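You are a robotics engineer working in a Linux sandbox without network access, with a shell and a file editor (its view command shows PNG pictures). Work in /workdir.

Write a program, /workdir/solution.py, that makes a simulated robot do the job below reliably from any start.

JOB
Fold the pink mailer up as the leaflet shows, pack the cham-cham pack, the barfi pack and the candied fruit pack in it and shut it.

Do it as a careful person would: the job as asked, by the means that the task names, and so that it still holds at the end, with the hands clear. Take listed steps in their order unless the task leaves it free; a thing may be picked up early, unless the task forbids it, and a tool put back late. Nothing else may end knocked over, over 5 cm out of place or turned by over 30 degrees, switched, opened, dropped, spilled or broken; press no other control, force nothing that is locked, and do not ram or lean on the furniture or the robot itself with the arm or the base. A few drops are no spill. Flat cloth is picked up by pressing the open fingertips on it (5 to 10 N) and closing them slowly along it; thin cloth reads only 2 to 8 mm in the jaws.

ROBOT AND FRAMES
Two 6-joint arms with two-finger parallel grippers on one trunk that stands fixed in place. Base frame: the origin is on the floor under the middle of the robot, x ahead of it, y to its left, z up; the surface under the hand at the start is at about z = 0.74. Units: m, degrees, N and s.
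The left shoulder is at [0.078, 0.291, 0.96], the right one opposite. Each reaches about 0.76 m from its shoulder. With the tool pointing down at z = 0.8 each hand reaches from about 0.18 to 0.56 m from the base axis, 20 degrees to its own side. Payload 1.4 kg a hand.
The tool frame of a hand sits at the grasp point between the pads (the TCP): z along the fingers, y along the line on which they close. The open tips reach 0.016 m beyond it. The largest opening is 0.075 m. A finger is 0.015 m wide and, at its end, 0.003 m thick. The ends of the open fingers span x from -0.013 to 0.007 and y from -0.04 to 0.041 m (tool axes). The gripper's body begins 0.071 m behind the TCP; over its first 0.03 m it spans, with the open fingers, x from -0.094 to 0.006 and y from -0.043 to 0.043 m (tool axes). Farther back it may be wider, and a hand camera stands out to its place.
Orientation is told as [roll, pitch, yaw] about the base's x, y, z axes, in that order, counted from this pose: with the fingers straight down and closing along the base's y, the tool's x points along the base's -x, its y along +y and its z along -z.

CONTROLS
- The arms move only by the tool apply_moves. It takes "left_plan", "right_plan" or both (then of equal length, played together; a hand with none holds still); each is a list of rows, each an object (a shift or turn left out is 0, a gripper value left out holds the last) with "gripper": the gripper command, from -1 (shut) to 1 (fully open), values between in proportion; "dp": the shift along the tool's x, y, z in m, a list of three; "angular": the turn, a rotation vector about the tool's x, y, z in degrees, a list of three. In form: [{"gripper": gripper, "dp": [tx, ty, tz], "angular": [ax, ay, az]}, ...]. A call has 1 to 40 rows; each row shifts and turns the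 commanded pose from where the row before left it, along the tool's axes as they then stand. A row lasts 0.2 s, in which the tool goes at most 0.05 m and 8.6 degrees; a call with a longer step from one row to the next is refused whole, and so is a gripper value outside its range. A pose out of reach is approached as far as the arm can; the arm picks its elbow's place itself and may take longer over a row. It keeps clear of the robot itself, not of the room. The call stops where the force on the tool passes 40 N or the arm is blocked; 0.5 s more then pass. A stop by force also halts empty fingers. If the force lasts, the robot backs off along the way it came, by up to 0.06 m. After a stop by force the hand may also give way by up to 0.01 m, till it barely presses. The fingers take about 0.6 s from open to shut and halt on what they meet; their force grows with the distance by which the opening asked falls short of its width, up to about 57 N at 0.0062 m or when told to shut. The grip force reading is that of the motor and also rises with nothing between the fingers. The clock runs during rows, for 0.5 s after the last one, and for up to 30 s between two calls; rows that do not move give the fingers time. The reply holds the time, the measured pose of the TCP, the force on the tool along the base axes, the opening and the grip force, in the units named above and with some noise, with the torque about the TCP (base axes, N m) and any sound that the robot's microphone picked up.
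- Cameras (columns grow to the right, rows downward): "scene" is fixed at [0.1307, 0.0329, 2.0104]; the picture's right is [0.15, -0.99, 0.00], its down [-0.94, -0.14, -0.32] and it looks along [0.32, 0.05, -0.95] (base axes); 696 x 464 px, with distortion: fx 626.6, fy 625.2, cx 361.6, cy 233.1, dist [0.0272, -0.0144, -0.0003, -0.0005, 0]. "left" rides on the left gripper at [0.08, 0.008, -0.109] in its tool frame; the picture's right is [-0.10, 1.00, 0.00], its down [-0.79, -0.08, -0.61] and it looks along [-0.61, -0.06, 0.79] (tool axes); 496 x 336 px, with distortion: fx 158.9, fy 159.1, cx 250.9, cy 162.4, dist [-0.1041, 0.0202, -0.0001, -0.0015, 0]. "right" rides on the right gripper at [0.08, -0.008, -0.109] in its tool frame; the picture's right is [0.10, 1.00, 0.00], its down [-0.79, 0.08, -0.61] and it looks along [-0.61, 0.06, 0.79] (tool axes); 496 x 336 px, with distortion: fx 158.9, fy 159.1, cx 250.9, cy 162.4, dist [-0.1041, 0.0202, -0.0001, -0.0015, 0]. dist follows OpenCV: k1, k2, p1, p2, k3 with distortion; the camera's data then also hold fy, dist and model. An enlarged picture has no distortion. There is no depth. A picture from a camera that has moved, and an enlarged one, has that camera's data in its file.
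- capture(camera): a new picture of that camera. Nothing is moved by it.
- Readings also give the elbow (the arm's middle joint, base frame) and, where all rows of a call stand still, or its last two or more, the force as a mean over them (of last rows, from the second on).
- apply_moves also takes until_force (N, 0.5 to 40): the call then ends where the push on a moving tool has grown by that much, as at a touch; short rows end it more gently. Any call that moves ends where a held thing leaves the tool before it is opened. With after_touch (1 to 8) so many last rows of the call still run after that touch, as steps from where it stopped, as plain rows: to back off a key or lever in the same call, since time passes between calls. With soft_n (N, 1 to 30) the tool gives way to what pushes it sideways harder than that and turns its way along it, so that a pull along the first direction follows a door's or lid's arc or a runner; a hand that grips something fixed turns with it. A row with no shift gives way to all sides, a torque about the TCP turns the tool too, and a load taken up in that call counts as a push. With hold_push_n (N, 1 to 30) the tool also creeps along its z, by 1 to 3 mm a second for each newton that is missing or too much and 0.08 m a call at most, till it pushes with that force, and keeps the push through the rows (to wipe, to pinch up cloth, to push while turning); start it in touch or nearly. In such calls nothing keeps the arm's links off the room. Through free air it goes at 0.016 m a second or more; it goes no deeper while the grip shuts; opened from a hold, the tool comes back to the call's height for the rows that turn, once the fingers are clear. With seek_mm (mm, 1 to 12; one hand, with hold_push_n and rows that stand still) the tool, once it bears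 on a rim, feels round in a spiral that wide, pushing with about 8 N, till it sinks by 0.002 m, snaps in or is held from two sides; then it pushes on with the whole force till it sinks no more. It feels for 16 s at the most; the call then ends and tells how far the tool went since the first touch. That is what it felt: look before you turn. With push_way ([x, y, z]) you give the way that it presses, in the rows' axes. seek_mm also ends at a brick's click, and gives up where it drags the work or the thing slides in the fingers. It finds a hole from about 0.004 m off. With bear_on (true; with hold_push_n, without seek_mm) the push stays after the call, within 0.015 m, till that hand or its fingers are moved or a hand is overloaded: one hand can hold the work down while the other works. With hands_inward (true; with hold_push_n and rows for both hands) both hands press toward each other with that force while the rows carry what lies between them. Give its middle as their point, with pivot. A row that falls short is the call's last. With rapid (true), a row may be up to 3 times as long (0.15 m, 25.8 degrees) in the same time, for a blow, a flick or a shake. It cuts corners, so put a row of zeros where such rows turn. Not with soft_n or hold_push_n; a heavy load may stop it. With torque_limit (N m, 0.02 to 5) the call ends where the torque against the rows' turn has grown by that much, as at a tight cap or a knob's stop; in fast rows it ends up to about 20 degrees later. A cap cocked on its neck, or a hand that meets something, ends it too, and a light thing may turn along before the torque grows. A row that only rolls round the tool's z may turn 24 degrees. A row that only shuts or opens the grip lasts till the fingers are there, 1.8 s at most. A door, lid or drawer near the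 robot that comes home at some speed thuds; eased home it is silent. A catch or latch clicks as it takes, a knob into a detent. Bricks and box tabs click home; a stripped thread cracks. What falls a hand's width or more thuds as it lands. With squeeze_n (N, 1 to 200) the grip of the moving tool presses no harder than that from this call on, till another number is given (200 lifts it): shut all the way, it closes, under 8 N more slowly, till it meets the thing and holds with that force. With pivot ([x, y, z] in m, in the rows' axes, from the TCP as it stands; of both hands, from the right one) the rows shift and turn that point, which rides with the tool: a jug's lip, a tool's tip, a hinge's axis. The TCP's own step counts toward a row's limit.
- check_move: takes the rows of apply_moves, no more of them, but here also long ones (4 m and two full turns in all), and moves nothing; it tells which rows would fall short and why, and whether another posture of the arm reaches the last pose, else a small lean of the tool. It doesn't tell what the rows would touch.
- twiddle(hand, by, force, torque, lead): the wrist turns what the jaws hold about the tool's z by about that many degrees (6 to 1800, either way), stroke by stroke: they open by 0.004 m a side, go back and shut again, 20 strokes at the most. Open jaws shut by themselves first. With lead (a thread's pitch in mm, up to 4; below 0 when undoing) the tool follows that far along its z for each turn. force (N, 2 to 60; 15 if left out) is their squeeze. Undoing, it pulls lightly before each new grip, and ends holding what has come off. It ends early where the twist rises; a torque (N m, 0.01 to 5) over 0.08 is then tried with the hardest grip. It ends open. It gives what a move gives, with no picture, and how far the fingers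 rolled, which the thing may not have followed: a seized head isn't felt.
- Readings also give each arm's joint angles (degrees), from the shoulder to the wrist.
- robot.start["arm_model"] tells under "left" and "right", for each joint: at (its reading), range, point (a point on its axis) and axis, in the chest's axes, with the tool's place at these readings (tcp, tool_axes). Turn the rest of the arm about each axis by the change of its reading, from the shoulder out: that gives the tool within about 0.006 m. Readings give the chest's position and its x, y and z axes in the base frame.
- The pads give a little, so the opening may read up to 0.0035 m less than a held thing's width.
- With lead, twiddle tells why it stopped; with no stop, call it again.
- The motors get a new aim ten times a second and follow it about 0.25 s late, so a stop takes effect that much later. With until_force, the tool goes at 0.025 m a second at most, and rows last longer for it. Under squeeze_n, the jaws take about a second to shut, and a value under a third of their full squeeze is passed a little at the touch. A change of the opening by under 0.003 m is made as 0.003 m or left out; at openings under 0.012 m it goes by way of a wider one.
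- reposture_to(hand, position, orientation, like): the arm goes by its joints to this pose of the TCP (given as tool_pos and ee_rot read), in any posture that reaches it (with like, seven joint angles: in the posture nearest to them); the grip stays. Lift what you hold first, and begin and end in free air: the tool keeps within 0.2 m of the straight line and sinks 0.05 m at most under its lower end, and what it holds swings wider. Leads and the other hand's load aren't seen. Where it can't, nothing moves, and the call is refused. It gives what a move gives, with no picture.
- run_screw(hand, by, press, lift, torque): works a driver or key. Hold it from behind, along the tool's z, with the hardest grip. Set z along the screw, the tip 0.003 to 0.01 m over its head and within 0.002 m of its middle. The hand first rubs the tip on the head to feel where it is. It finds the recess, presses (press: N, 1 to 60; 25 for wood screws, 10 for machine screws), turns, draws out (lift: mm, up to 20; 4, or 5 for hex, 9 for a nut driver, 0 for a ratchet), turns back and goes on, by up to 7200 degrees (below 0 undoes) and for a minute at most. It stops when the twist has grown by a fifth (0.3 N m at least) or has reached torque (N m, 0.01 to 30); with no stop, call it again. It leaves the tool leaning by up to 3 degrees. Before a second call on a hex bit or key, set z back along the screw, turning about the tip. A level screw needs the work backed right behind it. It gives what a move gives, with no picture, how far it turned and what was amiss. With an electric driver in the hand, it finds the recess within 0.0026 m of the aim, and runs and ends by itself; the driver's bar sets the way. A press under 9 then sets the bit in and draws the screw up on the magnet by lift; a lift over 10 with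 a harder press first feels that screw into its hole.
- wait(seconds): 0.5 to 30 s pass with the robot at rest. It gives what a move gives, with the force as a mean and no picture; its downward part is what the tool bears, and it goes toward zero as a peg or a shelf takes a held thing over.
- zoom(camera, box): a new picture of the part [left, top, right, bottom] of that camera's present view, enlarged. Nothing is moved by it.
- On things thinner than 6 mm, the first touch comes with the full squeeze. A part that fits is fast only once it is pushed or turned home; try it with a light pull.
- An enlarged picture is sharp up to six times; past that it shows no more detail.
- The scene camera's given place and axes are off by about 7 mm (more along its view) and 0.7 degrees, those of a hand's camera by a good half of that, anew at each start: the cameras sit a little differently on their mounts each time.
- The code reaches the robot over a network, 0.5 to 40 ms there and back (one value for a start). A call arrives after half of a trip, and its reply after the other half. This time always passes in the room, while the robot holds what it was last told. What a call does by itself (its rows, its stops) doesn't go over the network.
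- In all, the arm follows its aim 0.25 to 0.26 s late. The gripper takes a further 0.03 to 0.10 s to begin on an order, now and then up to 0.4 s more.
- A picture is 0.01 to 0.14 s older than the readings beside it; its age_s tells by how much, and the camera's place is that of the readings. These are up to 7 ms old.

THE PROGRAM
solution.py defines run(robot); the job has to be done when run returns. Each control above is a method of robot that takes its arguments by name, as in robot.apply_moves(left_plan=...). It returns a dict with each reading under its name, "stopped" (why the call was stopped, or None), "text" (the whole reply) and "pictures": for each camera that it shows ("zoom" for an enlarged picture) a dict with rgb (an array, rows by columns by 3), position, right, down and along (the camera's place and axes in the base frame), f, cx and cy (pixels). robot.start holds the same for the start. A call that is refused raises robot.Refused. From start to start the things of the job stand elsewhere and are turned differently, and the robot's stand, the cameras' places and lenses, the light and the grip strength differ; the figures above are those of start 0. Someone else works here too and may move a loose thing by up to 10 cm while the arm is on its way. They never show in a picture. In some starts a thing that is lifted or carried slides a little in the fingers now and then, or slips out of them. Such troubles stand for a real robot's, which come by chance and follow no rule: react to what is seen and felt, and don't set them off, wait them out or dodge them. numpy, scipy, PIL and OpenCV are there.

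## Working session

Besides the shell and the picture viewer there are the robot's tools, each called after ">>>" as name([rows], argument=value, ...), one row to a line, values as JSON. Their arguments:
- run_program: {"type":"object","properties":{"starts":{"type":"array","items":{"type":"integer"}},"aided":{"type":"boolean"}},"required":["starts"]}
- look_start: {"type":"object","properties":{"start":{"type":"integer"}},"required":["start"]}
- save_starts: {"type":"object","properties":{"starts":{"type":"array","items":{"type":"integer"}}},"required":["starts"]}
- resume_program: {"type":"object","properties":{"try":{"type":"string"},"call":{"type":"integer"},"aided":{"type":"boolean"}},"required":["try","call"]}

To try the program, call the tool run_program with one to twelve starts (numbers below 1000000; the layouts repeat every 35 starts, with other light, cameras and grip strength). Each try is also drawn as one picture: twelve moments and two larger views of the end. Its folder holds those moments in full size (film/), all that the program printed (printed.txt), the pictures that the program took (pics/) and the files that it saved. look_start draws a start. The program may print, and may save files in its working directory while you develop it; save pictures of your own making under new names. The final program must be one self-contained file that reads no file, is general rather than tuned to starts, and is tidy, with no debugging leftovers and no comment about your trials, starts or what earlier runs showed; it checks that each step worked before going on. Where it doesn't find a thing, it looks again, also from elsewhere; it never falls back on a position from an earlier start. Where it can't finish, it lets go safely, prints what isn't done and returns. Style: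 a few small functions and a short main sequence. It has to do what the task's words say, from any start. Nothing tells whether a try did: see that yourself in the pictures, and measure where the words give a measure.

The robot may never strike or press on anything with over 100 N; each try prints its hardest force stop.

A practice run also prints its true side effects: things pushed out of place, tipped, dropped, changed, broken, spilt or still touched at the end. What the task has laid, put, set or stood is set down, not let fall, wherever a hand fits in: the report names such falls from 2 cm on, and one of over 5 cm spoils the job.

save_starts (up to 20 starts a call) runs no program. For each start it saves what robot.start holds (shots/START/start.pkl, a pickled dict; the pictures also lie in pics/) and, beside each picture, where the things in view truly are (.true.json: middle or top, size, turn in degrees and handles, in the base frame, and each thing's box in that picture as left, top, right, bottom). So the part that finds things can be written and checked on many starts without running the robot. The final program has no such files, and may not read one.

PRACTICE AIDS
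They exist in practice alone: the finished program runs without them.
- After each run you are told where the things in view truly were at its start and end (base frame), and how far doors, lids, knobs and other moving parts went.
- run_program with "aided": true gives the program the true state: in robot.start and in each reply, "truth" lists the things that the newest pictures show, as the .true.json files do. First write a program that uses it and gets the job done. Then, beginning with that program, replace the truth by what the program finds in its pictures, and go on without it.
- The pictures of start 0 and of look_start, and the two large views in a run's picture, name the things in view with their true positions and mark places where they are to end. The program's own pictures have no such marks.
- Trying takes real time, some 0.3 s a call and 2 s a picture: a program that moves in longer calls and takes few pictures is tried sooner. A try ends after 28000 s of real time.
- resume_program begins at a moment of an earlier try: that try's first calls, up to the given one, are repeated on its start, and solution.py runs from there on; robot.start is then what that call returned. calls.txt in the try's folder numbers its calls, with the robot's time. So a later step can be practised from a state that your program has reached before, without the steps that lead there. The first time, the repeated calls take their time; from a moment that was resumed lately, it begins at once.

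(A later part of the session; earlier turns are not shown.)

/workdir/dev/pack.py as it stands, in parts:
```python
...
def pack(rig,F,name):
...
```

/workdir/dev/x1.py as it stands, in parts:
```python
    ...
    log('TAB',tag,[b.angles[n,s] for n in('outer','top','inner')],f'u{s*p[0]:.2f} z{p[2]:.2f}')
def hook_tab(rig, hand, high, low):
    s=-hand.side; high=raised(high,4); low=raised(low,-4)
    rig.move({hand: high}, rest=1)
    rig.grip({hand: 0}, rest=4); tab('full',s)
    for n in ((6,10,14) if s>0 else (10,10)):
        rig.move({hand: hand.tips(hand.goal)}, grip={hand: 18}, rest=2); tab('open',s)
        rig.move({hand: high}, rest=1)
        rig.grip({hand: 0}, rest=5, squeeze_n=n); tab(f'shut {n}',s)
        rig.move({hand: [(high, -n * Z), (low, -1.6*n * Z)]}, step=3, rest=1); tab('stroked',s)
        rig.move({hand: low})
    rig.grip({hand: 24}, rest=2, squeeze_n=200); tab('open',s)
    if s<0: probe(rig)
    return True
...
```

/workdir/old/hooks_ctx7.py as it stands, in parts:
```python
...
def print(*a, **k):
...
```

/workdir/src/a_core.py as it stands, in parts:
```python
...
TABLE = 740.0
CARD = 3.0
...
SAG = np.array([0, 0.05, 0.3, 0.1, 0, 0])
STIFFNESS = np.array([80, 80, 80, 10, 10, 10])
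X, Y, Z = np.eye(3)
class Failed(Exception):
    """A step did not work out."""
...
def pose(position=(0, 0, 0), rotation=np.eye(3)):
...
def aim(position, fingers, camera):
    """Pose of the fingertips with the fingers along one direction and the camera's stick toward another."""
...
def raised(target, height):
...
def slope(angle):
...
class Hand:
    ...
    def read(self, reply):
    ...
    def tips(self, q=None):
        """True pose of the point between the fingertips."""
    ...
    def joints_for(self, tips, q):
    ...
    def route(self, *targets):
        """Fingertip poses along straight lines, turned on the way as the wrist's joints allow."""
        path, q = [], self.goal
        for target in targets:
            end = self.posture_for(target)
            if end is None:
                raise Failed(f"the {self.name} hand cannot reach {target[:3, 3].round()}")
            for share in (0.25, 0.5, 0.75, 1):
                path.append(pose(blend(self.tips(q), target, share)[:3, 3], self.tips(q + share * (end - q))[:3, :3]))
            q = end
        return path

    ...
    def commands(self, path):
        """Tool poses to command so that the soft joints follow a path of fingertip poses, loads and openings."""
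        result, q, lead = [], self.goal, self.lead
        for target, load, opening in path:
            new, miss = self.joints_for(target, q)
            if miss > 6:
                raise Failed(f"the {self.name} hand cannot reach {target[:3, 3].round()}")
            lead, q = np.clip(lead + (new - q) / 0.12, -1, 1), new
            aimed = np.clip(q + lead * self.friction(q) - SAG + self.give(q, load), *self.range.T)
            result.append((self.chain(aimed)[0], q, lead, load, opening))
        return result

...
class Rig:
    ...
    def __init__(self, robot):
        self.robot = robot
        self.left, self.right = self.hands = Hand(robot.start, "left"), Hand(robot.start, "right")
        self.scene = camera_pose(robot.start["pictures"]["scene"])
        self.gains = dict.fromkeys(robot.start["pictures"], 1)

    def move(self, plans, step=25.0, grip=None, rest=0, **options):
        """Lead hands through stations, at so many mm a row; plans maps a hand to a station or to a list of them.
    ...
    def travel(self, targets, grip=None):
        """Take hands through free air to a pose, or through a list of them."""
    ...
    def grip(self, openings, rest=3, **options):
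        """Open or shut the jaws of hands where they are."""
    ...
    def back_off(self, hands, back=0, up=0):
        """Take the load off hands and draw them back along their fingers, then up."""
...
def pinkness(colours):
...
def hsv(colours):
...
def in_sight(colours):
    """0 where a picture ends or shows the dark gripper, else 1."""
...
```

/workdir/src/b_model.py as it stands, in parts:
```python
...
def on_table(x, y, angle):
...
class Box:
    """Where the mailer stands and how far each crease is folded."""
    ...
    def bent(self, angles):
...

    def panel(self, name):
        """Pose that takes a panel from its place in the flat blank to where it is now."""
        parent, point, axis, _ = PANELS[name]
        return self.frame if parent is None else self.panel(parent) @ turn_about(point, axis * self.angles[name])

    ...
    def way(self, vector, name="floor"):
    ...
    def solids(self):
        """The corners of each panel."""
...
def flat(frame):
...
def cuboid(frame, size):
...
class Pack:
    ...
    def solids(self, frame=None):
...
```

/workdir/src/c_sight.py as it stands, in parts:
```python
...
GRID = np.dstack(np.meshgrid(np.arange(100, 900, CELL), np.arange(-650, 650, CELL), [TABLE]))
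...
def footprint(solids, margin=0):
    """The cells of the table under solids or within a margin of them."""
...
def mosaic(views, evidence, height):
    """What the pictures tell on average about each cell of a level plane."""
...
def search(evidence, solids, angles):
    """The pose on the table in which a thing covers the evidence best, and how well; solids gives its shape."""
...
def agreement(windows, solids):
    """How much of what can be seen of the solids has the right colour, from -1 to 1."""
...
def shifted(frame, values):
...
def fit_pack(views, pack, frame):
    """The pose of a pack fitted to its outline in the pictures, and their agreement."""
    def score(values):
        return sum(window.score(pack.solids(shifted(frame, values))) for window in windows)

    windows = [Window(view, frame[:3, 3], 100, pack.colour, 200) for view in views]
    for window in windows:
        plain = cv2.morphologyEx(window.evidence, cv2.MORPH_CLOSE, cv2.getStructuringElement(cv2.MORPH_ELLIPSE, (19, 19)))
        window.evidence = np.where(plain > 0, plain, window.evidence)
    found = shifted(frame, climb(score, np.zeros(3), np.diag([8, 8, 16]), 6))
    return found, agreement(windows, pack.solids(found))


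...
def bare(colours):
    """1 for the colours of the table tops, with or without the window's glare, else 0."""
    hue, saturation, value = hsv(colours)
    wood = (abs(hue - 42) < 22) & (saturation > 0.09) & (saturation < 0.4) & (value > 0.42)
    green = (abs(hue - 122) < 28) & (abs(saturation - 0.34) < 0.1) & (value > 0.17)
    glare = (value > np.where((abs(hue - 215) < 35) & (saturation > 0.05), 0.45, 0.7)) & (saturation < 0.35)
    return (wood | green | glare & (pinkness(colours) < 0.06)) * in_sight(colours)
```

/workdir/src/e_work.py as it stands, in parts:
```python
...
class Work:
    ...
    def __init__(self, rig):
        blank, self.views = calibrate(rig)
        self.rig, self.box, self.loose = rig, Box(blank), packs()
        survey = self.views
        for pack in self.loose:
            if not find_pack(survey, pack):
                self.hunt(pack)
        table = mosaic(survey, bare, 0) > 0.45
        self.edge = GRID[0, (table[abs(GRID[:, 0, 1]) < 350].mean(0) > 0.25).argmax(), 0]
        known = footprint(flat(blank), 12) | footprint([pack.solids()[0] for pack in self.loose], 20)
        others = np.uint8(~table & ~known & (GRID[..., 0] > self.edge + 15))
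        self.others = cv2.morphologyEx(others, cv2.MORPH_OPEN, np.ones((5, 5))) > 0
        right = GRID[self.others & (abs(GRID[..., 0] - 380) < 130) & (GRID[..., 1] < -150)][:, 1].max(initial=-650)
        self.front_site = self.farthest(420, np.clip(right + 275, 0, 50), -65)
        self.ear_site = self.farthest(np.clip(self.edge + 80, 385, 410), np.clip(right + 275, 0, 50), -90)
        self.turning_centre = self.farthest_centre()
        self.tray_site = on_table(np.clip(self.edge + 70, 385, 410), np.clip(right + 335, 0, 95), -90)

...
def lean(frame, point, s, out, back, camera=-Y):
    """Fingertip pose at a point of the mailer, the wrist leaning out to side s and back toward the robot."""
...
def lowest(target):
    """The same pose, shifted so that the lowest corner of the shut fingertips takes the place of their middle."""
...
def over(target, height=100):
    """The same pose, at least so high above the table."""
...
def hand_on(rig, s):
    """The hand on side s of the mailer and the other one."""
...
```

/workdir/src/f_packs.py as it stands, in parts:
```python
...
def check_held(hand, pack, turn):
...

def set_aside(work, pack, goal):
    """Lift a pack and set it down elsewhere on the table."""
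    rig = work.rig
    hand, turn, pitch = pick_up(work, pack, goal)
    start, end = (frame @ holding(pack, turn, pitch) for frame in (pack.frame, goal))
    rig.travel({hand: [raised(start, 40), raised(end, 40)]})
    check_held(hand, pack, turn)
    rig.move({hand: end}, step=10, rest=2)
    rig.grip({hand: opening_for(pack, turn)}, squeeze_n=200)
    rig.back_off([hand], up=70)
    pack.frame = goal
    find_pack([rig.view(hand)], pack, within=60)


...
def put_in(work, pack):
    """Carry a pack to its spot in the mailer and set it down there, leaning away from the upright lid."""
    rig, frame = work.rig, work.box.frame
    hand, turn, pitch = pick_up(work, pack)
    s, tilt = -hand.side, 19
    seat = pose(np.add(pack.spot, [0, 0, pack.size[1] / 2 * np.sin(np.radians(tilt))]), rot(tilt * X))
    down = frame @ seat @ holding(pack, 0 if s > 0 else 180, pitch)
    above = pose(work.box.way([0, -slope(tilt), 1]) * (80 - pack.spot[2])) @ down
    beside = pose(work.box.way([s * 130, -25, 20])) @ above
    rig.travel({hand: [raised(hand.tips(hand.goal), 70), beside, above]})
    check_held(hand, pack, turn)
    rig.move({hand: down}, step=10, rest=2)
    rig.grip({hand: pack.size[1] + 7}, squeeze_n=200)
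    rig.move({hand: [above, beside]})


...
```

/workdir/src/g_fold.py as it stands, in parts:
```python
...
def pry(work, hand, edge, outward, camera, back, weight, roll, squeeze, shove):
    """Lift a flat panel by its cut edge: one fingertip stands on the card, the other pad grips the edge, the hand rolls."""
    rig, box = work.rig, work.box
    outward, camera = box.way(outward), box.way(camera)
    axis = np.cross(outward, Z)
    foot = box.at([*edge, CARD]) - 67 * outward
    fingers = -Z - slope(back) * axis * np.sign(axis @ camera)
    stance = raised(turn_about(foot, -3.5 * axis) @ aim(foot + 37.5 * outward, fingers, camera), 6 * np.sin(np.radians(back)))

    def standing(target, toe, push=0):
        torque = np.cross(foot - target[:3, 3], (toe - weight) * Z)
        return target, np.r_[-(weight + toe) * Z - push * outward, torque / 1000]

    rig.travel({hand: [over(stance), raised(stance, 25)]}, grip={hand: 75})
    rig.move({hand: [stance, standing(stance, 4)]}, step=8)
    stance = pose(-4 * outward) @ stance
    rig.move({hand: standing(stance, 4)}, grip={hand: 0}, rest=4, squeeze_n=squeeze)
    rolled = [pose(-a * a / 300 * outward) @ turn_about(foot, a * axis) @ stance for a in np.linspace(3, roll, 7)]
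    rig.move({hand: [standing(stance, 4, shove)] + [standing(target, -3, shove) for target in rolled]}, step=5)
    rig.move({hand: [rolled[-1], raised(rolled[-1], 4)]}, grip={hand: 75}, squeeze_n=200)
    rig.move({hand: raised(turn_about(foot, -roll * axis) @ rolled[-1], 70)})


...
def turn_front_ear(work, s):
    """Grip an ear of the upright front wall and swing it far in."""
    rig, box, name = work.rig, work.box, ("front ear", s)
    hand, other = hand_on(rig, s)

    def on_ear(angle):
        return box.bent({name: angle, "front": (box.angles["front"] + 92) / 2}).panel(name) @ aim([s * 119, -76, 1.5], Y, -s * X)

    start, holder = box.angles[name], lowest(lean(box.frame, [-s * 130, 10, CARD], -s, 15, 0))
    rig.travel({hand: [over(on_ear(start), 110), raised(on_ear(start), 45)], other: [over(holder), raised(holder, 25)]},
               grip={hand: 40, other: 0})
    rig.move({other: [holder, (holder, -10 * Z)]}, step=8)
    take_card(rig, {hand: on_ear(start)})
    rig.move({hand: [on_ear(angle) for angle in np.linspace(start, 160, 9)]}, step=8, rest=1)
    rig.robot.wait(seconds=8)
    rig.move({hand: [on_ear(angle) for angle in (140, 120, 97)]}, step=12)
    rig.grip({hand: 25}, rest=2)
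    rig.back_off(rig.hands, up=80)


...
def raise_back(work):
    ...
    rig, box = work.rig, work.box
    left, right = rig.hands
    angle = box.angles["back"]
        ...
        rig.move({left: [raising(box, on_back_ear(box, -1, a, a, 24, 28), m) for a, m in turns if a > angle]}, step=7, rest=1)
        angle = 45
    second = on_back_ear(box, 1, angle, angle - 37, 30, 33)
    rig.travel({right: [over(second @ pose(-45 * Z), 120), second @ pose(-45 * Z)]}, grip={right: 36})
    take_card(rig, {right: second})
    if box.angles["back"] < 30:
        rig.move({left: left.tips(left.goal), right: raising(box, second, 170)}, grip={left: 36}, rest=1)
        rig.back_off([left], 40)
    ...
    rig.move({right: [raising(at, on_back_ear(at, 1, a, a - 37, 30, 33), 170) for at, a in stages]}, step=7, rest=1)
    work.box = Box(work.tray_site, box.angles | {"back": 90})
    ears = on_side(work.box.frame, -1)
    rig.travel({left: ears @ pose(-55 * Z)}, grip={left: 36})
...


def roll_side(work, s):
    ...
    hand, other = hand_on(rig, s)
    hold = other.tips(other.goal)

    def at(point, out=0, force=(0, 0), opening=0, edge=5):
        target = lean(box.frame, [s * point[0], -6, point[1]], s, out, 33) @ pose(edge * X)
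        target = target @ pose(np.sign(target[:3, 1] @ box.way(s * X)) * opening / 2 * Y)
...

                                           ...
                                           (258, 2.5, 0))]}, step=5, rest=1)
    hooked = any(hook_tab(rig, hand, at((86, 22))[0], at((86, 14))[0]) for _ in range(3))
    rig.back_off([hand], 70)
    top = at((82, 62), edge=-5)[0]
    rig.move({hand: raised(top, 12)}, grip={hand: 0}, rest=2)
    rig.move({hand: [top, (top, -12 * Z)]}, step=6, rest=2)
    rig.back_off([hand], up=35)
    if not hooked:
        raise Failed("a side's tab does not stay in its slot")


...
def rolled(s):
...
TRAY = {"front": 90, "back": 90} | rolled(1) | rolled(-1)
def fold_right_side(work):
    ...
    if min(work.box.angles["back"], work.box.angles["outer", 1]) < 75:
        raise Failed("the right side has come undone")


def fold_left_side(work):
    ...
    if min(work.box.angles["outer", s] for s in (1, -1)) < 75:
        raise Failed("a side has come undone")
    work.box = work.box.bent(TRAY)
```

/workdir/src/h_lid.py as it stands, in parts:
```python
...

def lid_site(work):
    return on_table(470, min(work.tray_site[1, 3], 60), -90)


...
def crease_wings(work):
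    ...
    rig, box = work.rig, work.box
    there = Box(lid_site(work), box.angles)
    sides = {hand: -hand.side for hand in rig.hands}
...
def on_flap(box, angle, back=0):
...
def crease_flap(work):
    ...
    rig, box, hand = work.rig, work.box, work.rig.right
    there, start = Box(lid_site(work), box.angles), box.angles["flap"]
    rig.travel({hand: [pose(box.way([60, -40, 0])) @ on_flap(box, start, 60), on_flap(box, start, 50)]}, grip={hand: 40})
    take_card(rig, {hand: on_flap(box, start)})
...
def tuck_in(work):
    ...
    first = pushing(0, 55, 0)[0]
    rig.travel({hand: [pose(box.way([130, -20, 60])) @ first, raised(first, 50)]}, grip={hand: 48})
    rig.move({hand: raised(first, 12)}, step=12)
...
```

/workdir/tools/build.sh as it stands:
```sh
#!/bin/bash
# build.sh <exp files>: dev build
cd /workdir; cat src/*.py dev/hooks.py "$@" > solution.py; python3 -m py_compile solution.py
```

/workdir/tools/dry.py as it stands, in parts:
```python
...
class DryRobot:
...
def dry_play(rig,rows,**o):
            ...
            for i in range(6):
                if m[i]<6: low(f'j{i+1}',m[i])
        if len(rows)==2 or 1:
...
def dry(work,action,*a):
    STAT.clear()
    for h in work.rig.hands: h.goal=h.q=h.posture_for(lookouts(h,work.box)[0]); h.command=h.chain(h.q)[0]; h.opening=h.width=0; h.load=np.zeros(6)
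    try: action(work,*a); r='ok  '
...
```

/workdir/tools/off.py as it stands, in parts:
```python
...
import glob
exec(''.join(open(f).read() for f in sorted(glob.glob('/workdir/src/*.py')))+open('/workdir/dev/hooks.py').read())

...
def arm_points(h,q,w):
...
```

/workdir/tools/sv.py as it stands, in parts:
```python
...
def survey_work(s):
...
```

View /workdir/view/a.jpg

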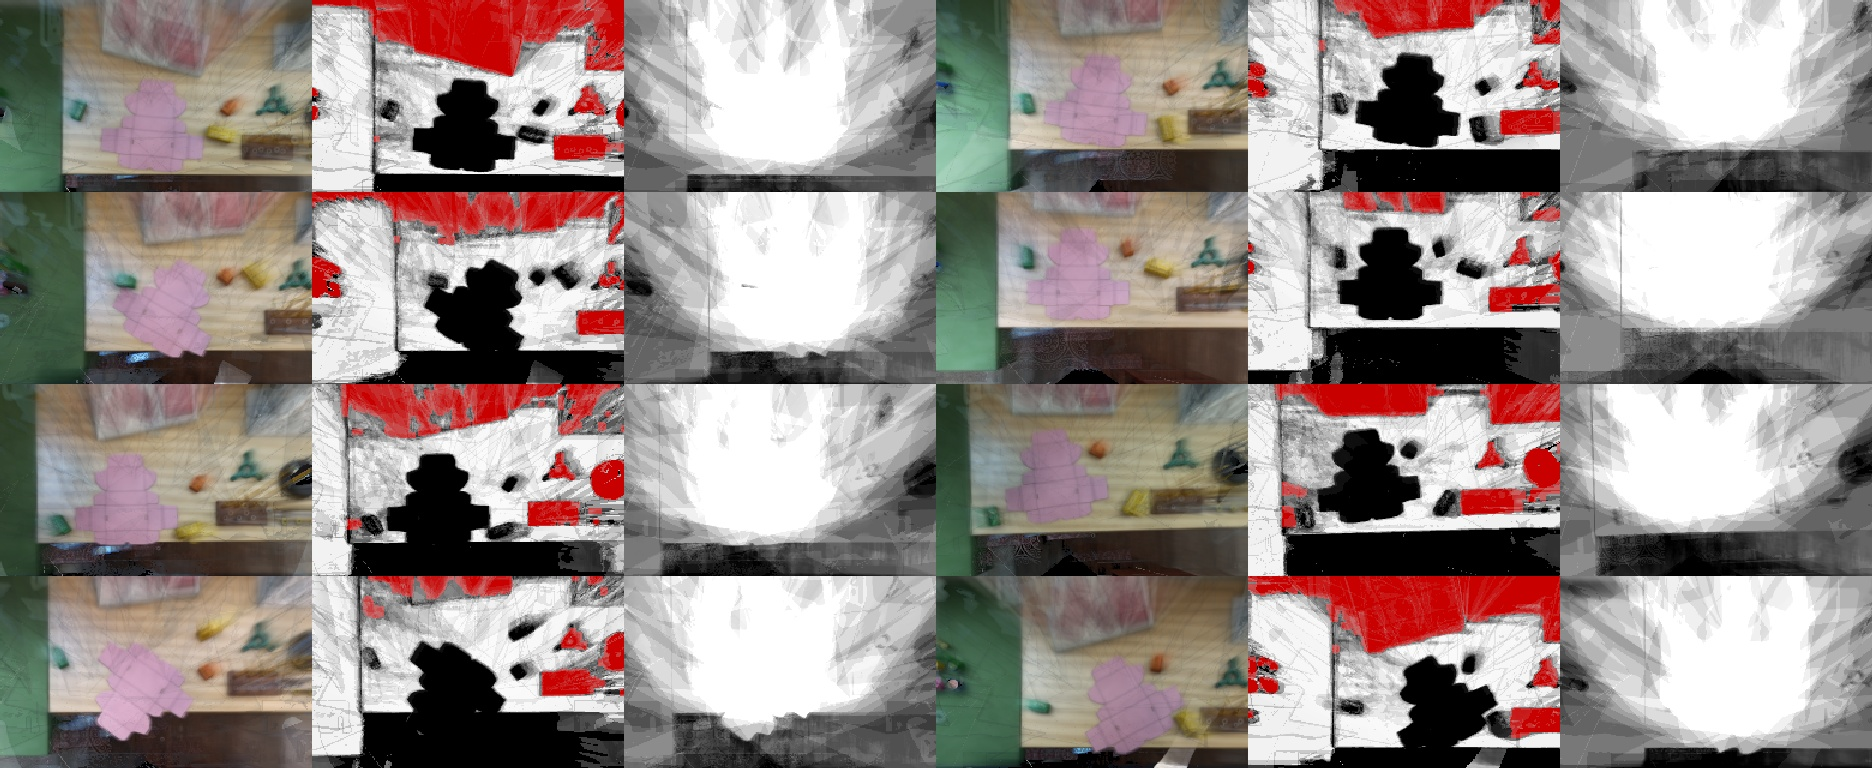

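```bash
cd /workdir; cat > tools/ed.py <<'E'
import glob,re
def sub(old,new,count=1):
    hits=[p for p in sorted(glob.glob('/workdir/src/*.py')) if old in open(p).read()]
    assert len(hits)==1,(len(hits),old[:80]); s=open(hits[0]).read(); assert count==0 or s.count(old)==count,(s.count(old),old[:80])
    open(hits[0],'w').write(s.replace(old,new))
def func(name,new):
    """replace a top-level function or a method (name with leading spaces)"""
    ind=name[:len(name)-len(name.lstrip())]; pat=re.compile(r'^'+ind+'def '+name.strip()+r'\(.*?(?=\n+^(?:'+(ind+r'\S|' if ind else '')+r'\S)|\n*\Z)',re.S|re.M)
    hits=[p for p in sorted(glob.glob('/workdir/src/*.py')) if pat.search(open(p).read())]
    assert len(hits)==1,(len(hits),name); s=open(hits[0]).read(); assert len(pat.findall(s))==1,name
    s=pat.sub(lambda m:new.strip('\n') if new.strip() else '@@GONE@@',s).replace('@@GONE@@\n\n\n','').replace('@@GONE@@\n\n','')
    open(hits[0],'w').write(s)
E
python3 - <<'E'
exec(open('/workdir/tools/ed.py').read())
# clicks
sub('''        self.gains = dict.fromkeys(robot.start["pictures"], 1)
''','''        self.gains, self.clicks = dict.fromkeys(robot.start["pictures"], 1), 0
''')
sub('''            stop = re.search(r"row (\\d+)", reply["stopped"] or "")
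''','''            self.clicks += "click" in reply["text"]
            stop = re.search(r"row (\\d+)", reply["stopped"] or "")
''')
# obstacles
sub('''        others = np.uint8(~table & ~known & (GRID[..., 0] > self.edge + 15))
        self.others = cv2.morphologyEx(others, cv2.MORPH_OPEN, np.ones((5, 5))) > 0
''','''        self.others = things(survey, ~table & ~known & (GRID[..., 0] > self.edge + 15))
''')
sub('''    return (wood | green | glare & (pinkness(colours) < 0.06)) * in_sight(colours)
''','''    return (wood | green | glare & (pinkness(colours) < 0.06)) * in_sight(colours)


def things(views, odd):
    """Those patches of odd-looking cells that are too large or too dark to be a sheen on the table."""
    count, labels = cv2.connectedComponents(cv2.morphologyEx(np.uint8(odd), cv2.MORPH_OPEN, np.ones((5, 5))))
    brightness = mosaic(views, lambda colours: hsv(colours)[2] * in_sight(colours), 0)
    return np.isin(labels, [i for i in range(1, count) if (labels == i).sum() > 450 or brightness[labels == i].mean() < 0.45])
''')
sub('''        self.front_site = self.farthest(420, np.clip(right + 275, 0, 50), -65)
        self.ear_site = self.farthest(np.clip(self.edge + 80, 385, 410), np.clip(right + 275, 0, 50), -90)
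''','''        self.front_site = self.farthest(405, np.clip(right + 275, 0, 50), lambda x: np.interp(x, [325, 405], [-56, -86]))
        self.ear_site = self.farthest(405, np.clip(right + 275, 0, 50), lambda x: -90)
''')
sub('''on_table(np.clip(self.edge + 70, 385, 410), np.clip(right + 335, 0, 95), -90)''','''on_table(405, np.clip(right + 335, 0, 95), -90)''')
func('    farthest','''
    def farthest(self, x, y, angle_at):
        """A place for the flat blank, as far from the robot as the things behind it allow."""
        while x > 325 and (footprint(flat(on_table(x, y, angle_at(x))), 5) & self.others).any():
            x -= 5
        return on_table(x, y, angle_at(x))
''')
# pack contrast
sub('''    return found, agreement(windows, pack.solids(found))
''','''    halo = cuboid(shifted(found, [0, 0, 0]), np.add(pack.size, [70, 70, 0]))
    return found, agreement(windows, pack.solids(found)) - max(0, agreement(windows, [halo]) + 0.1)
'''.replace('shifted(found, [0, 0, 0])','found'))
# pry: keep reachable part
sub('''    rig.move({hand: [standing(stance, 4, shove)]''','''    rolled = [target for target in rolled if hand.joints_for(target, hand.goal)[1] < 1] or rolled[:1]
    rig.move({hand: [standing(stance, 4, shove)]''')
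# box follows the hand in raise_back
sub('''        angle = 45
    second''','''        angle, box = 45, box.following(left)
    second''')
sub('''    work.box = Box(work.tray_site, box.angles | {"back": 90})
''','''    work.box = Box(work.tray_site, box.angles | {"back": 90}).following(right)
''')
sub('''    def panel(self, name):''','''    def following(self, hand):
        """The same mailer, shifted by as much as a hand that grips it stands off its aim."""
        return Box(pose((hand.tips() - hand.tips(hand.goal))[:3, 3] * [1, 1, 0]) @ self.frame, self.angles)

    def panel(self, name):''')
sub('''    if box.angles["back"] < 30:
        rig.move({left: left.tips(left.goal)''','''    if left.width < 7 and work.box.angles["back"] < 30:
        rig.move({left: left.tips(left.goal)'''.replace('left.width < 7 and ',''))
sub('''    def at(point, out=0, force=(0, 0), opening=0, edge=5):
        target = lean(box.frame, [s * point[0], -6, point[1]], s, out, 33) @ pose(edge * X)''','''    def at(point, out=0, force=(0, 0), opening=0):
        target = lean(box.frame, [s * point[0], -6, point[1]], s, out, 33) @ pose(5 * X)''')
sub('''    hold = other.tips(other.goal)
''','''    hold, clicks = other.tips(other.goal), rig.clicks
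''')
sub('''    hooked = any(hook_tab(rig, hand, at((86, 22))[0], at((86, 14))[0]) for _ in range(3))
    rig.back_off([hand], 70)
    top = at((82, 62), edge=-5)[0]
    rig.move({hand: raised(top, 12)}, grip={hand: 0}, rest=2)
    rig.move({hand: [top, (top, -12 * Z)]}, step=6, rest=2)
    rig.back_off([hand], up=35)
    if not hooked:
        raise Failed("a side's tab does not stay in its slot")
''','''    rig.move({hand: at((86, 25))[0]}, rest=1)
    rig.grip({hand: 0}, rest=4)
    for squeeze in (6, 6, 4, 8):
        if rig.clicks == clicks:
            stroke_down(rig, hand, at((86, 27))[0], at((86, 10))[0], squeeze)
    rig.grip({hand: 22}, rest=2, squeeze_n=200)
    rig.back_off([hand], 72)
''')
func('hook_tab','''
def stroke_down(rig, hand, high, low, squeeze):
    """Squeeze a rolled side lightly, which holds its tab over the slot, and stroke it down."""
    rig.grip({hand: 18}, rest=2)
    rig.move({hand: high}, rest=1)
    rig.grip({hand: 0}, rest=5, squeeze_n=squeeze)
    rig.move({hand: [(high, -6 * Z), (low, -10 * Z), (low, -10 * Z), low]}, step=3)


def press_top(work, s):
    """Press a rolled side fully home with the fingertips' edge across its top."""
    rig, hand = work.rig, hand_on(work.rig, s)[0]
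    top = lean(work.box.frame, [s * 83, -8, 62], s, -3, 10, s * X)
    rig.travel({hand: [over(top, 120), raised(top, 18)]}, grip={hand: 0})
    rig.move({hand: [top, (top, -13 * Z)]}, step=6, rest=3)
    rig.back_off([hand], up=45)
''')
sub('''        raise Failed("the right side has come undone")
''','''        raise Failed("the right side has come undone")
    press_top(work, 1)
''')
sub('''        raise Failed("a side has come undone")
    work.box = work.box.bent(TRAY)
''','''        raise Failed("a side has come undone")
    press_top(work, -1)
    work.box = work.box.bent(TRAY)
''')
E
cat > tools/t5.py <<'E'
exec(open('/workdir/tools/dry.py').read())
w,d=survey_work(14); w.rig.robot=DryRobot(); w.rig.clicks=0
for x in (325,345,370,390,405):
    yaw=np.interp(x,[325,405],[-56,-86])-3
    w.box=Box(on_table(x,0,yaw),{'front':10}); a=dry(w,pry_front)
    w.box=Box(on_table(x,0,yaw),{'front':18}); print(x,yaw,a,'|',dry(w,push_front))
for x,y in ((330,0),(405,0),(405,50)):
    w.ear_site=f=on_table(x,y,-90); print(x,y)
    for s in (1,-1):
        w.box=Box(f,{'front':84,('back ear',s):10}); print('  ',dry(w,pry,hand_on(w.rig,s)[0],(s*133.5,74),s*X,-Y,10,19,26,12,2),'|',dry(w,push_back_ear,s),'|',dry(w,turn_front_ear,s))
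    w.tray_site=on_table(405,95 if y else 0,-90); print('   back',dry(w,raise_back))
    for s in (1,-1): print('   top',dry(w,press_top,s))
for y in (0,95):
    w.tray_site=f=on_table(405,y,-90); w.box=Box(f,TRAY)
    print(y,[dry(w,a) for a in (crease_wings,crease_flap,tuck_in,press_lid)])
E
tools/build.sh; python3 tools/t5.py
```

```text
325 -59.0 ok  rx174 | ok  hh29 lx187 rx131
345 -66.5 ok  rx188 | ok  hh29 rx132
370 -75.875 ok   | ok  hh29 rx137
390 -83.375 ok   | ok  hh29 rx145
405 -89.0 ok   | ok  hh29 rx153
330 0
   ok   | ok  hh28 | FAIL right hand cannot reach [ 278. -119.  850.] 
   ok   | ok  hh28 | FAIL left hand cannot reach [278. 119. 850.] 
   back ok  hh27 lx172 rz23
   top ok  
   top ok  
405 0
   ok   | ok  hh28 | ok  rj64
   ok   | ok  hh28 | ok  lj62
   back ok  hh27 lj40 rz23
   top ok  
   top ok  
405 50
   ok   | ok  hh28 | FAIL right hand cannot reach [353. -69. 850.] 
   ok   | ok  hh28 | ok  
   back ok  hh23 rz23
   top ok  
   top ok  
0 ['ok  hh21', 'ok  rj43', 'ok  rj36 rj45', 'ok  ']
95 ['ok  hh9', 'FAIL right hand cannot reach [521. -19. 940.] rj63', 'FAIL right hand cannot reach [513.  48. 977.] ', 'ok  ']
```

```bash
cd /workdir; cat > tools/t7.py <<'E'
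exec(open('/workdir/tools/dry.py').read())
w,d=survey_work(14); w.rig.robot=DryRobot(); w.rig.clicks=0
for x in (450,470,485):
  for y in (-45,-20,5):
    for yaw in (-97,-90,-83):
        f=on_table(x,y,yaw); lid_site=lambda w:f; r=[]
        for a in (crease_wings,crease_flap,tuck_in): w.box=Box(f,TRAY|{'flap':56*(a is tuck_in)}); r.append(dry(w,a).replace('right hand cannot reach','R'))
        print(x,y,yaw,' | '.join(r))
E
sed -i 's/if m\[i\]<6/if m[i]<10/' tools/dry.py; time python3 tools/t7.py
```

```text
450 -45 -97 ok  hh9 | FAIL R [464. -98. 896.] rj48 rj64 | ok  
450 -45 -90 ok  hh28 | FAIL R [ 441. -231.  942.]  | ok  rj43
450 -45 -83 ok  hh25 rj43 | FAIL R [ 482. -210.  951.]  | FAIL R [ 490. -183.  987.] 
450 -20 -97 ok  hh4 | FAIL R [495. -77. 930.]  | ok  
450 -20 -90 ok  hh22 | ok  rj4-0 | ok  rj46
450 -20 -83 ok  hh28 rj47 | FAIL R [ 482. -185.  951.]  | FAIL R [ 490. -158.  987.] 
450 5 -97 ok  hh6 | FAIL R [491. -80. 940.] rj63 | ok  
450 5 -90 ok  hh16 | ok  rj44 rj65 | ok  rj49
450 5 -83 ok  hh32 | FAIL R [ 482. -160.  951.]  | FAIL R [ 490. -133.  987.] 
470 -45 -97 ok  hh13 | ok  rj43 rj64 | ok  
470 -45 -90 ok  hh31 | FAIL R [ 482. -212.  951.]  | ok  rj4-1
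470 -45 -83 FAIL R [ 539. -185.  888.]  | FAIL R [ 502. -210.  951.]  | FAIL R [ 510. -183.  987.] 
470 -20 -97 ok  hh8 lj49 | FAIL R [515. -77. 930.]  | ok  
470 -20 -90 ok  hh26 | ok  rj4-3 | ok  rj42
470 -20 -83 ok  hh31 rj41 | FAIL R [ 502. -185.  951.]  | FAIL R [ 510. -158.  987.] 
470 5 -97 ok  hh4 lj45 | FAIL R [511. -80. 940.] rj63 | ok  
470 5 -90 ok  hh20 | ok  rj44 rj65 | ok  rj32 rj44
470 5 -83 ok  hh34 rj45 | FAIL R [ 502. -160.  951.]  | FAIL R [ 510. -133.  987.] 
485 -45 -97 ok  hh16 lj39 lj44 | ok  rj44 rj65 | ok  rj49
485 -45 -90 ok  hh34 | FAIL R [ 496. -212.  951.]  | FAIL R [ 508. -187.  987.] 
485 -45 -83 FAIL R [ 554. -185.  888.]  | FAIL R [ 517. -210.  951.]  | FAIL R [ 525. -183.  987.] 
485 -20 -97 ok  hh10 lj38 lj41 | FAIL R [530. -77. 930.]  | ok  
485 -20 -90 ok  hh28 | ok  rj4-3 | FAIL R [528. -32. 977.] 
485 -20 -83 FAIL R [ 554. -160.  888.]  | FAIL R [ 517. -185.  951.]  | FAIL R [ 525. -158.  987.] 
485 5 -97 FAIL left hand cannot reach [554. 145. 888.]  | FAIL R [526. -80. 940.] rj63 | ok  
485 5 -90 ok  hh23 | ok  rj43 rj66 | FAIL R [528.  -7. 977.] 
485 5 -83 FAIL R [ 554. -135.  888.]  | FAIL R [ 517. -160.  951.]  | FAIL R [ 525. -133.  987.] 
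real	0m40.437s
user	0m40.435s
sys	0m0.079s
```

```bash
cd /workdir; cat > tools/t7.py <<'E'
exec(open('/workdir/tools/dry.py').read())
w,d=survey_work(14); h=w.rig.right; print(h.range.round().tolist())
def J(T,q=None):
    r=h.range.copy(); h.range[3:]+= [[-40,40]]*3
    q,m=h.joints_for(T,q if q is not None else np.array([20,35,90,20,90,0.])); h.range[:]=r; return q,m
for L in (40,50,60,70):
  for x,y,yaw in ((460,0,-90),(460,0,-84),(460,0,-96),(460,-25,-90)):
    b=Box(on_table(x,y,yaw),TRAY); q=None; out=[]
    for a,back in ((0,50),(0,0),(30,0),(60,0),(96,0),(60,70)):
        T=b.bent({'flap':a}).panel('flap')@aim([51,240,1.5],[-slope(L),-1,0],Y)@pose(-back*Z); q,m=J(T,q)
        P,t=arm_points(h,q,3); out.append(f"{q[2:].round().astype(int).tolist()}{'!' if m>1 else ''}x{P[(abs(P[:,1])<260)&(P[:,2]<1000),0].min():.0f}")
    print(L,x,y,yaw,' '.join(out).replace(',',''))
E
time python3 tools/t7.py
```

```text
[[-148.0, 173.0], [-88.0, 118.0], [18.0, 175.0], [-88.0, 88.0], [2.0, 178.0], [-118.0, 118.0]]
40 460 0 -90 [63 71 51 100]x469 [69 60 51 105]x470 [108 11 58 104]x418 [133 -40 65 98]x318 [135 -100 68 87]x259 [144 -35 60 95]x277
40 460 0 -84 [44 83 50 92]x487 [55 71 50 97]x480 [101 18 54 97]x430 [127 -35 58 94]x326 [131 -96 60 88]x275 [138 -30 52 90]x320
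40 460 0 -96 [76 60 52 107]x446 [80 50 53 112]x450 [115 5 63 110]x406 [137 -43 73 102]x265 [139 -103 77 86]x242 [150 -39 69 100]x251
40 460 -25 -90 [62 73 50 96]x469 [70 62 51 101]x470 [109 13 56 100]x418 [134 -39 62 96]x318 [137 -101 64 87]x260 [145 -33 55 93]x307
50 460 0 -90 [70 63 40 97]x469 [75 51 41 105]x470 [108 5 47 103]x424 [128 -42 52 97]x308 [130 -95 54 87]x278 [139 -37 45 93]x300
50 460 0 -84 [52 78 40 89]x486 [60 65 40 96]x481 [99 14 43 96]x438 [122 -35 45 93]x333 [125 -91 46 88]x295 [131 -29 38 87]x315
50 460 0 -96 [84 51 41 106]x446 [87 39 43 113]x450 [116 -3 52 110]x405 [134 -47 59 101]x285 [135 -98 62 86]x262 [146 -44 53 98]x287
50 460 -25 -90 [69 68 40 92]x469 [75 55 41 100]x470 [108 8 45 99]x424 [129 -41 48 95]x308 [131 -96 50 88]x279 [139 -34 41 89]x300
60 460 0 -90 [75 57 30 96]x469 [81 42 31 106]x470 [107 -1 36 104]x420 [122 -43 40 97]x333 [124 -89 41 87]x300 [131 -37 32 91]x303
60 460 0 -84 [55 75 30 85]x486 [65 59 30 95]x482 [97 11 32 95]x446 [115 -35 34 93]x347 [117 -85 34 88]x318 [121 -25 26 83]x324
60 460 0 -96 [91 41 31 107]x445 [94 27 33 117]x450 [116 -12 41 111]x391 [129 -50 46 101]x309 [130 -92 49 87]x282 [139 -47 38 96]x284
60 460 -25 -90 [73 64 30 89]x469 [79 48 31 100]x470 [107 3 34 99]x431 [123 -41 36 95]x333 [125 -90 37 88]x316 [130 -32 28 86]x303
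70 460 0 -90 [79 50 20 95]x470 [86 28 22 111]x470 [105 -10 26 107]x394 [115 -45 28 99]x342 [116 -82 29 87]x322 [121 -35 20 89]x326
70 460 0 -84 [56 75 20 80]x487 [68 52 20 96]x482 [93 8 22 95]x433 [107 -34 23 93]x364 [109 -79 23 89]x322 [109 -16 15 77]x350
70 460 0 -96 [97 27 22 111]x446 [100 8 24 125]x445 [114 -23 30 115]x363 [122 -53 35 103]x319 [122 -86 36 86]x304 [131 -48 26 96]x304
70 460 -25 -90 [75 61 20 86]x469 [84 38 21 103]x470 [104 -3 23 101]x437 [116 -42 25 96]x347 [117 -83 26 88]x332 [120 -27 17 82]x326
real	0m2.059s
user	0m2.138s
sys	0m0.104s
```

```bash
cd /workdir; python3 - <<'E'
exec(open('/workdir/tools/ed.py').read())
func('    posture_for','''
    def posture_for(self, tips, slack=1):
        """Joint angles for a fingertip pose with the elbow up and the wrist the usual way round, or None."""
        best = (None, slack)
        for roll in (0, -85, 85):
            start = np.array([-20 * self.side, 35, 90, 20, 90, roll], float)
            best = min(best, self.joints_for(tips, start), key=lambda found: found[1])
            if best[1] < 0.5:
                break
        return best[0]
''')
sub('end = self.posture_for(target)\n','end = self.posture_for(target, SLACK)\n')
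sub('if miss > 6:','if miss > SLACK:')
sub('''STIFFNESS = ''','''SLACK = 10
STIFFNESS = ''')
sub('''def lid_site(work):
    return on_table(470, min(work.tray_site[1, 3], 60), -90)
''','''WING_SITE = on_table(465, -10, -88)
LID_SITE = on_table(460, -5, -92)
''')
sub("there = Box(lid_site(work), box.angles)","there = Box(WING_SITE, box.angles)")
sub("there, start = Box(lid_site(work), box.angles)","there, start = Box(LID_SITE, box.angles)")
sub('''    start, holder = box.angles[name], lowest(lean(box.frame, [-s * 130, 10, CARD], -s, 15, 0))
''','''    start, holder = box.angles[name], lowest(lean(box.frame, [-s * 130, 10, CARD], -s, 15, 0))
    while start < box.angles[name] + 24 and hand.posture_for(over(on_ear(start), 110)) is None:
        start += 4
''')
sub("grip={hand: 40, other: 0})","grip={hand: 40 + start - box.angles[name], other: 0})")
E
cat > tools/t7.py <<'E'
exec(open('/workdir/tools/dry.py').read())
w,d=survey_work(14); w.rig.robot=DryRobot(); w.rig.clicks=0
for x,y,yaw in ((330,0,-90),(405,50,-90),(405,50,-97),(340,0,-97),(340,0,-83)):
    for s in (1,-1):
        w.box=Box(on_table(x,y,yaw),{'front':84,('back ear',s):96}); print(x,y,yaw,s,dry(w,turn_front_ear,s))
for x,y,yaw in ((465,-10,-88),(470,0,-83),(470,0,-95),(455,-20,-83),(455,-20,-95)):
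    f=on_table(x,y,yaw); r=[]
    for a in (crease_flap,tuck_in): w.box=Box(f,TRAY|{'flap':56*(a is tuck_in)}); r.append(dry(w,a).replace('right hand cannot reach','R'))
    print(x,y,yaw,' | '.join(r))
for y in (0,95):
    w.box=Box(on_table(400,y,-86),TRAY); print(dry(w,crease_wings))
E
tools/build.sh; time python3 tools/t7.py
```

```text
330 0 -90 1 ok  rj61
330 0 -90 -1 ok  lj64
405 50 -90 1 ok  lj49 rj65
405 50 -90 -1 ok  lj49
405 50 -97 1 ok  lj49 rj64
405 50 -97 -1 ok  lj410
340 0 -97 1 ok  rj65
340 0 -97 -1 ok  lj66
340 0 -83 1 ok  rj68
340 0 -83 -1 ok  lj64
465 -10 -88 ok  rj4-3 rj63 | ok  rj39 rj41
470 0 -83 FAIL R [ 502. -165.  951.]  | FAIL R [ 510. -138.  987.] 
470 0 -95 ok  rj44 rj61 | ok  
455 -20 -83 FAIL R [ 487. -185.  951.]  | FAIL R [ 495. -158.  987.] 
455 -20 -95 ok  rj44 rj61 | ok  
ok  hh28
ok  hh28
real	0m15.967s
user	0m15.848s
sys	0m0.083s
```

```bash
cd /workdir; python3 - <<'E'
exec(open('/workdir/tools/ed.py').read())
sub("[pose(box.way([60, -40, 0])) @ on_flap(box, start, 60), on_flap(box, start, 50)]","[on_flap(box, start, 100), on_flap(box, start, 50)]")
sub("box.way([130, -20, 60])","box.way([110, 5, 50])")
# put a held pack back down if it cannot be delivered
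sub('''    rig.travel({hand: [raised(start, 40), raised(end, 40)]})
    check_held(hand, pack, turn)
''','''    deliver(rig, hand, pack, turn, [raised(start, 40), raised(end, 40)])
''')
sub('''    rig.travel({hand: [raised(hand.tips(hand.goal), 70), beside, above]})
    check_held(hand, pack, turn)
''','''    deliver(rig, hand, pack, turn, [raised(hand.tips(hand.goal), 70), beside, above])
''')
sub('''def set_aside(''','''def deliver(rig, hand, pack, turn, poses):
    """Take a pack that has just been lifted through poses; if the arm cannot, lower it again where it was."""
    lifted = hand.tips(hand.goal)
    try:
        rig.travel({hand: poses})
    except (Failed, rig.robot.Refused):
        rig.travel({hand: [over(lifted, hand.tips()[2, 3] - TABLE), raised(lifted, -20)]})
        raise
    check_held(hand, pack, turn)


def set_aside(''')
E
tools/build.sh; python3 tools/t7.py | tail -7
```

```text
465 -10 -88 ok  rj4-3 rj63 | ok  rj39 rj4-2
470 0 -83 FAIL R [ 539. -138.  964.]  | FAIL R [ 532. -115.  977.] 
470 0 -95 ok  rj44 rj61 | ok  
455 -20 -83 FAIL R [ 524. -158.  964.]  | FAIL R [ 517. -135.  977.] 
455 -20 -95 ok  rj44 rj61 | ok  
ok  hh28
ok  hh28
```

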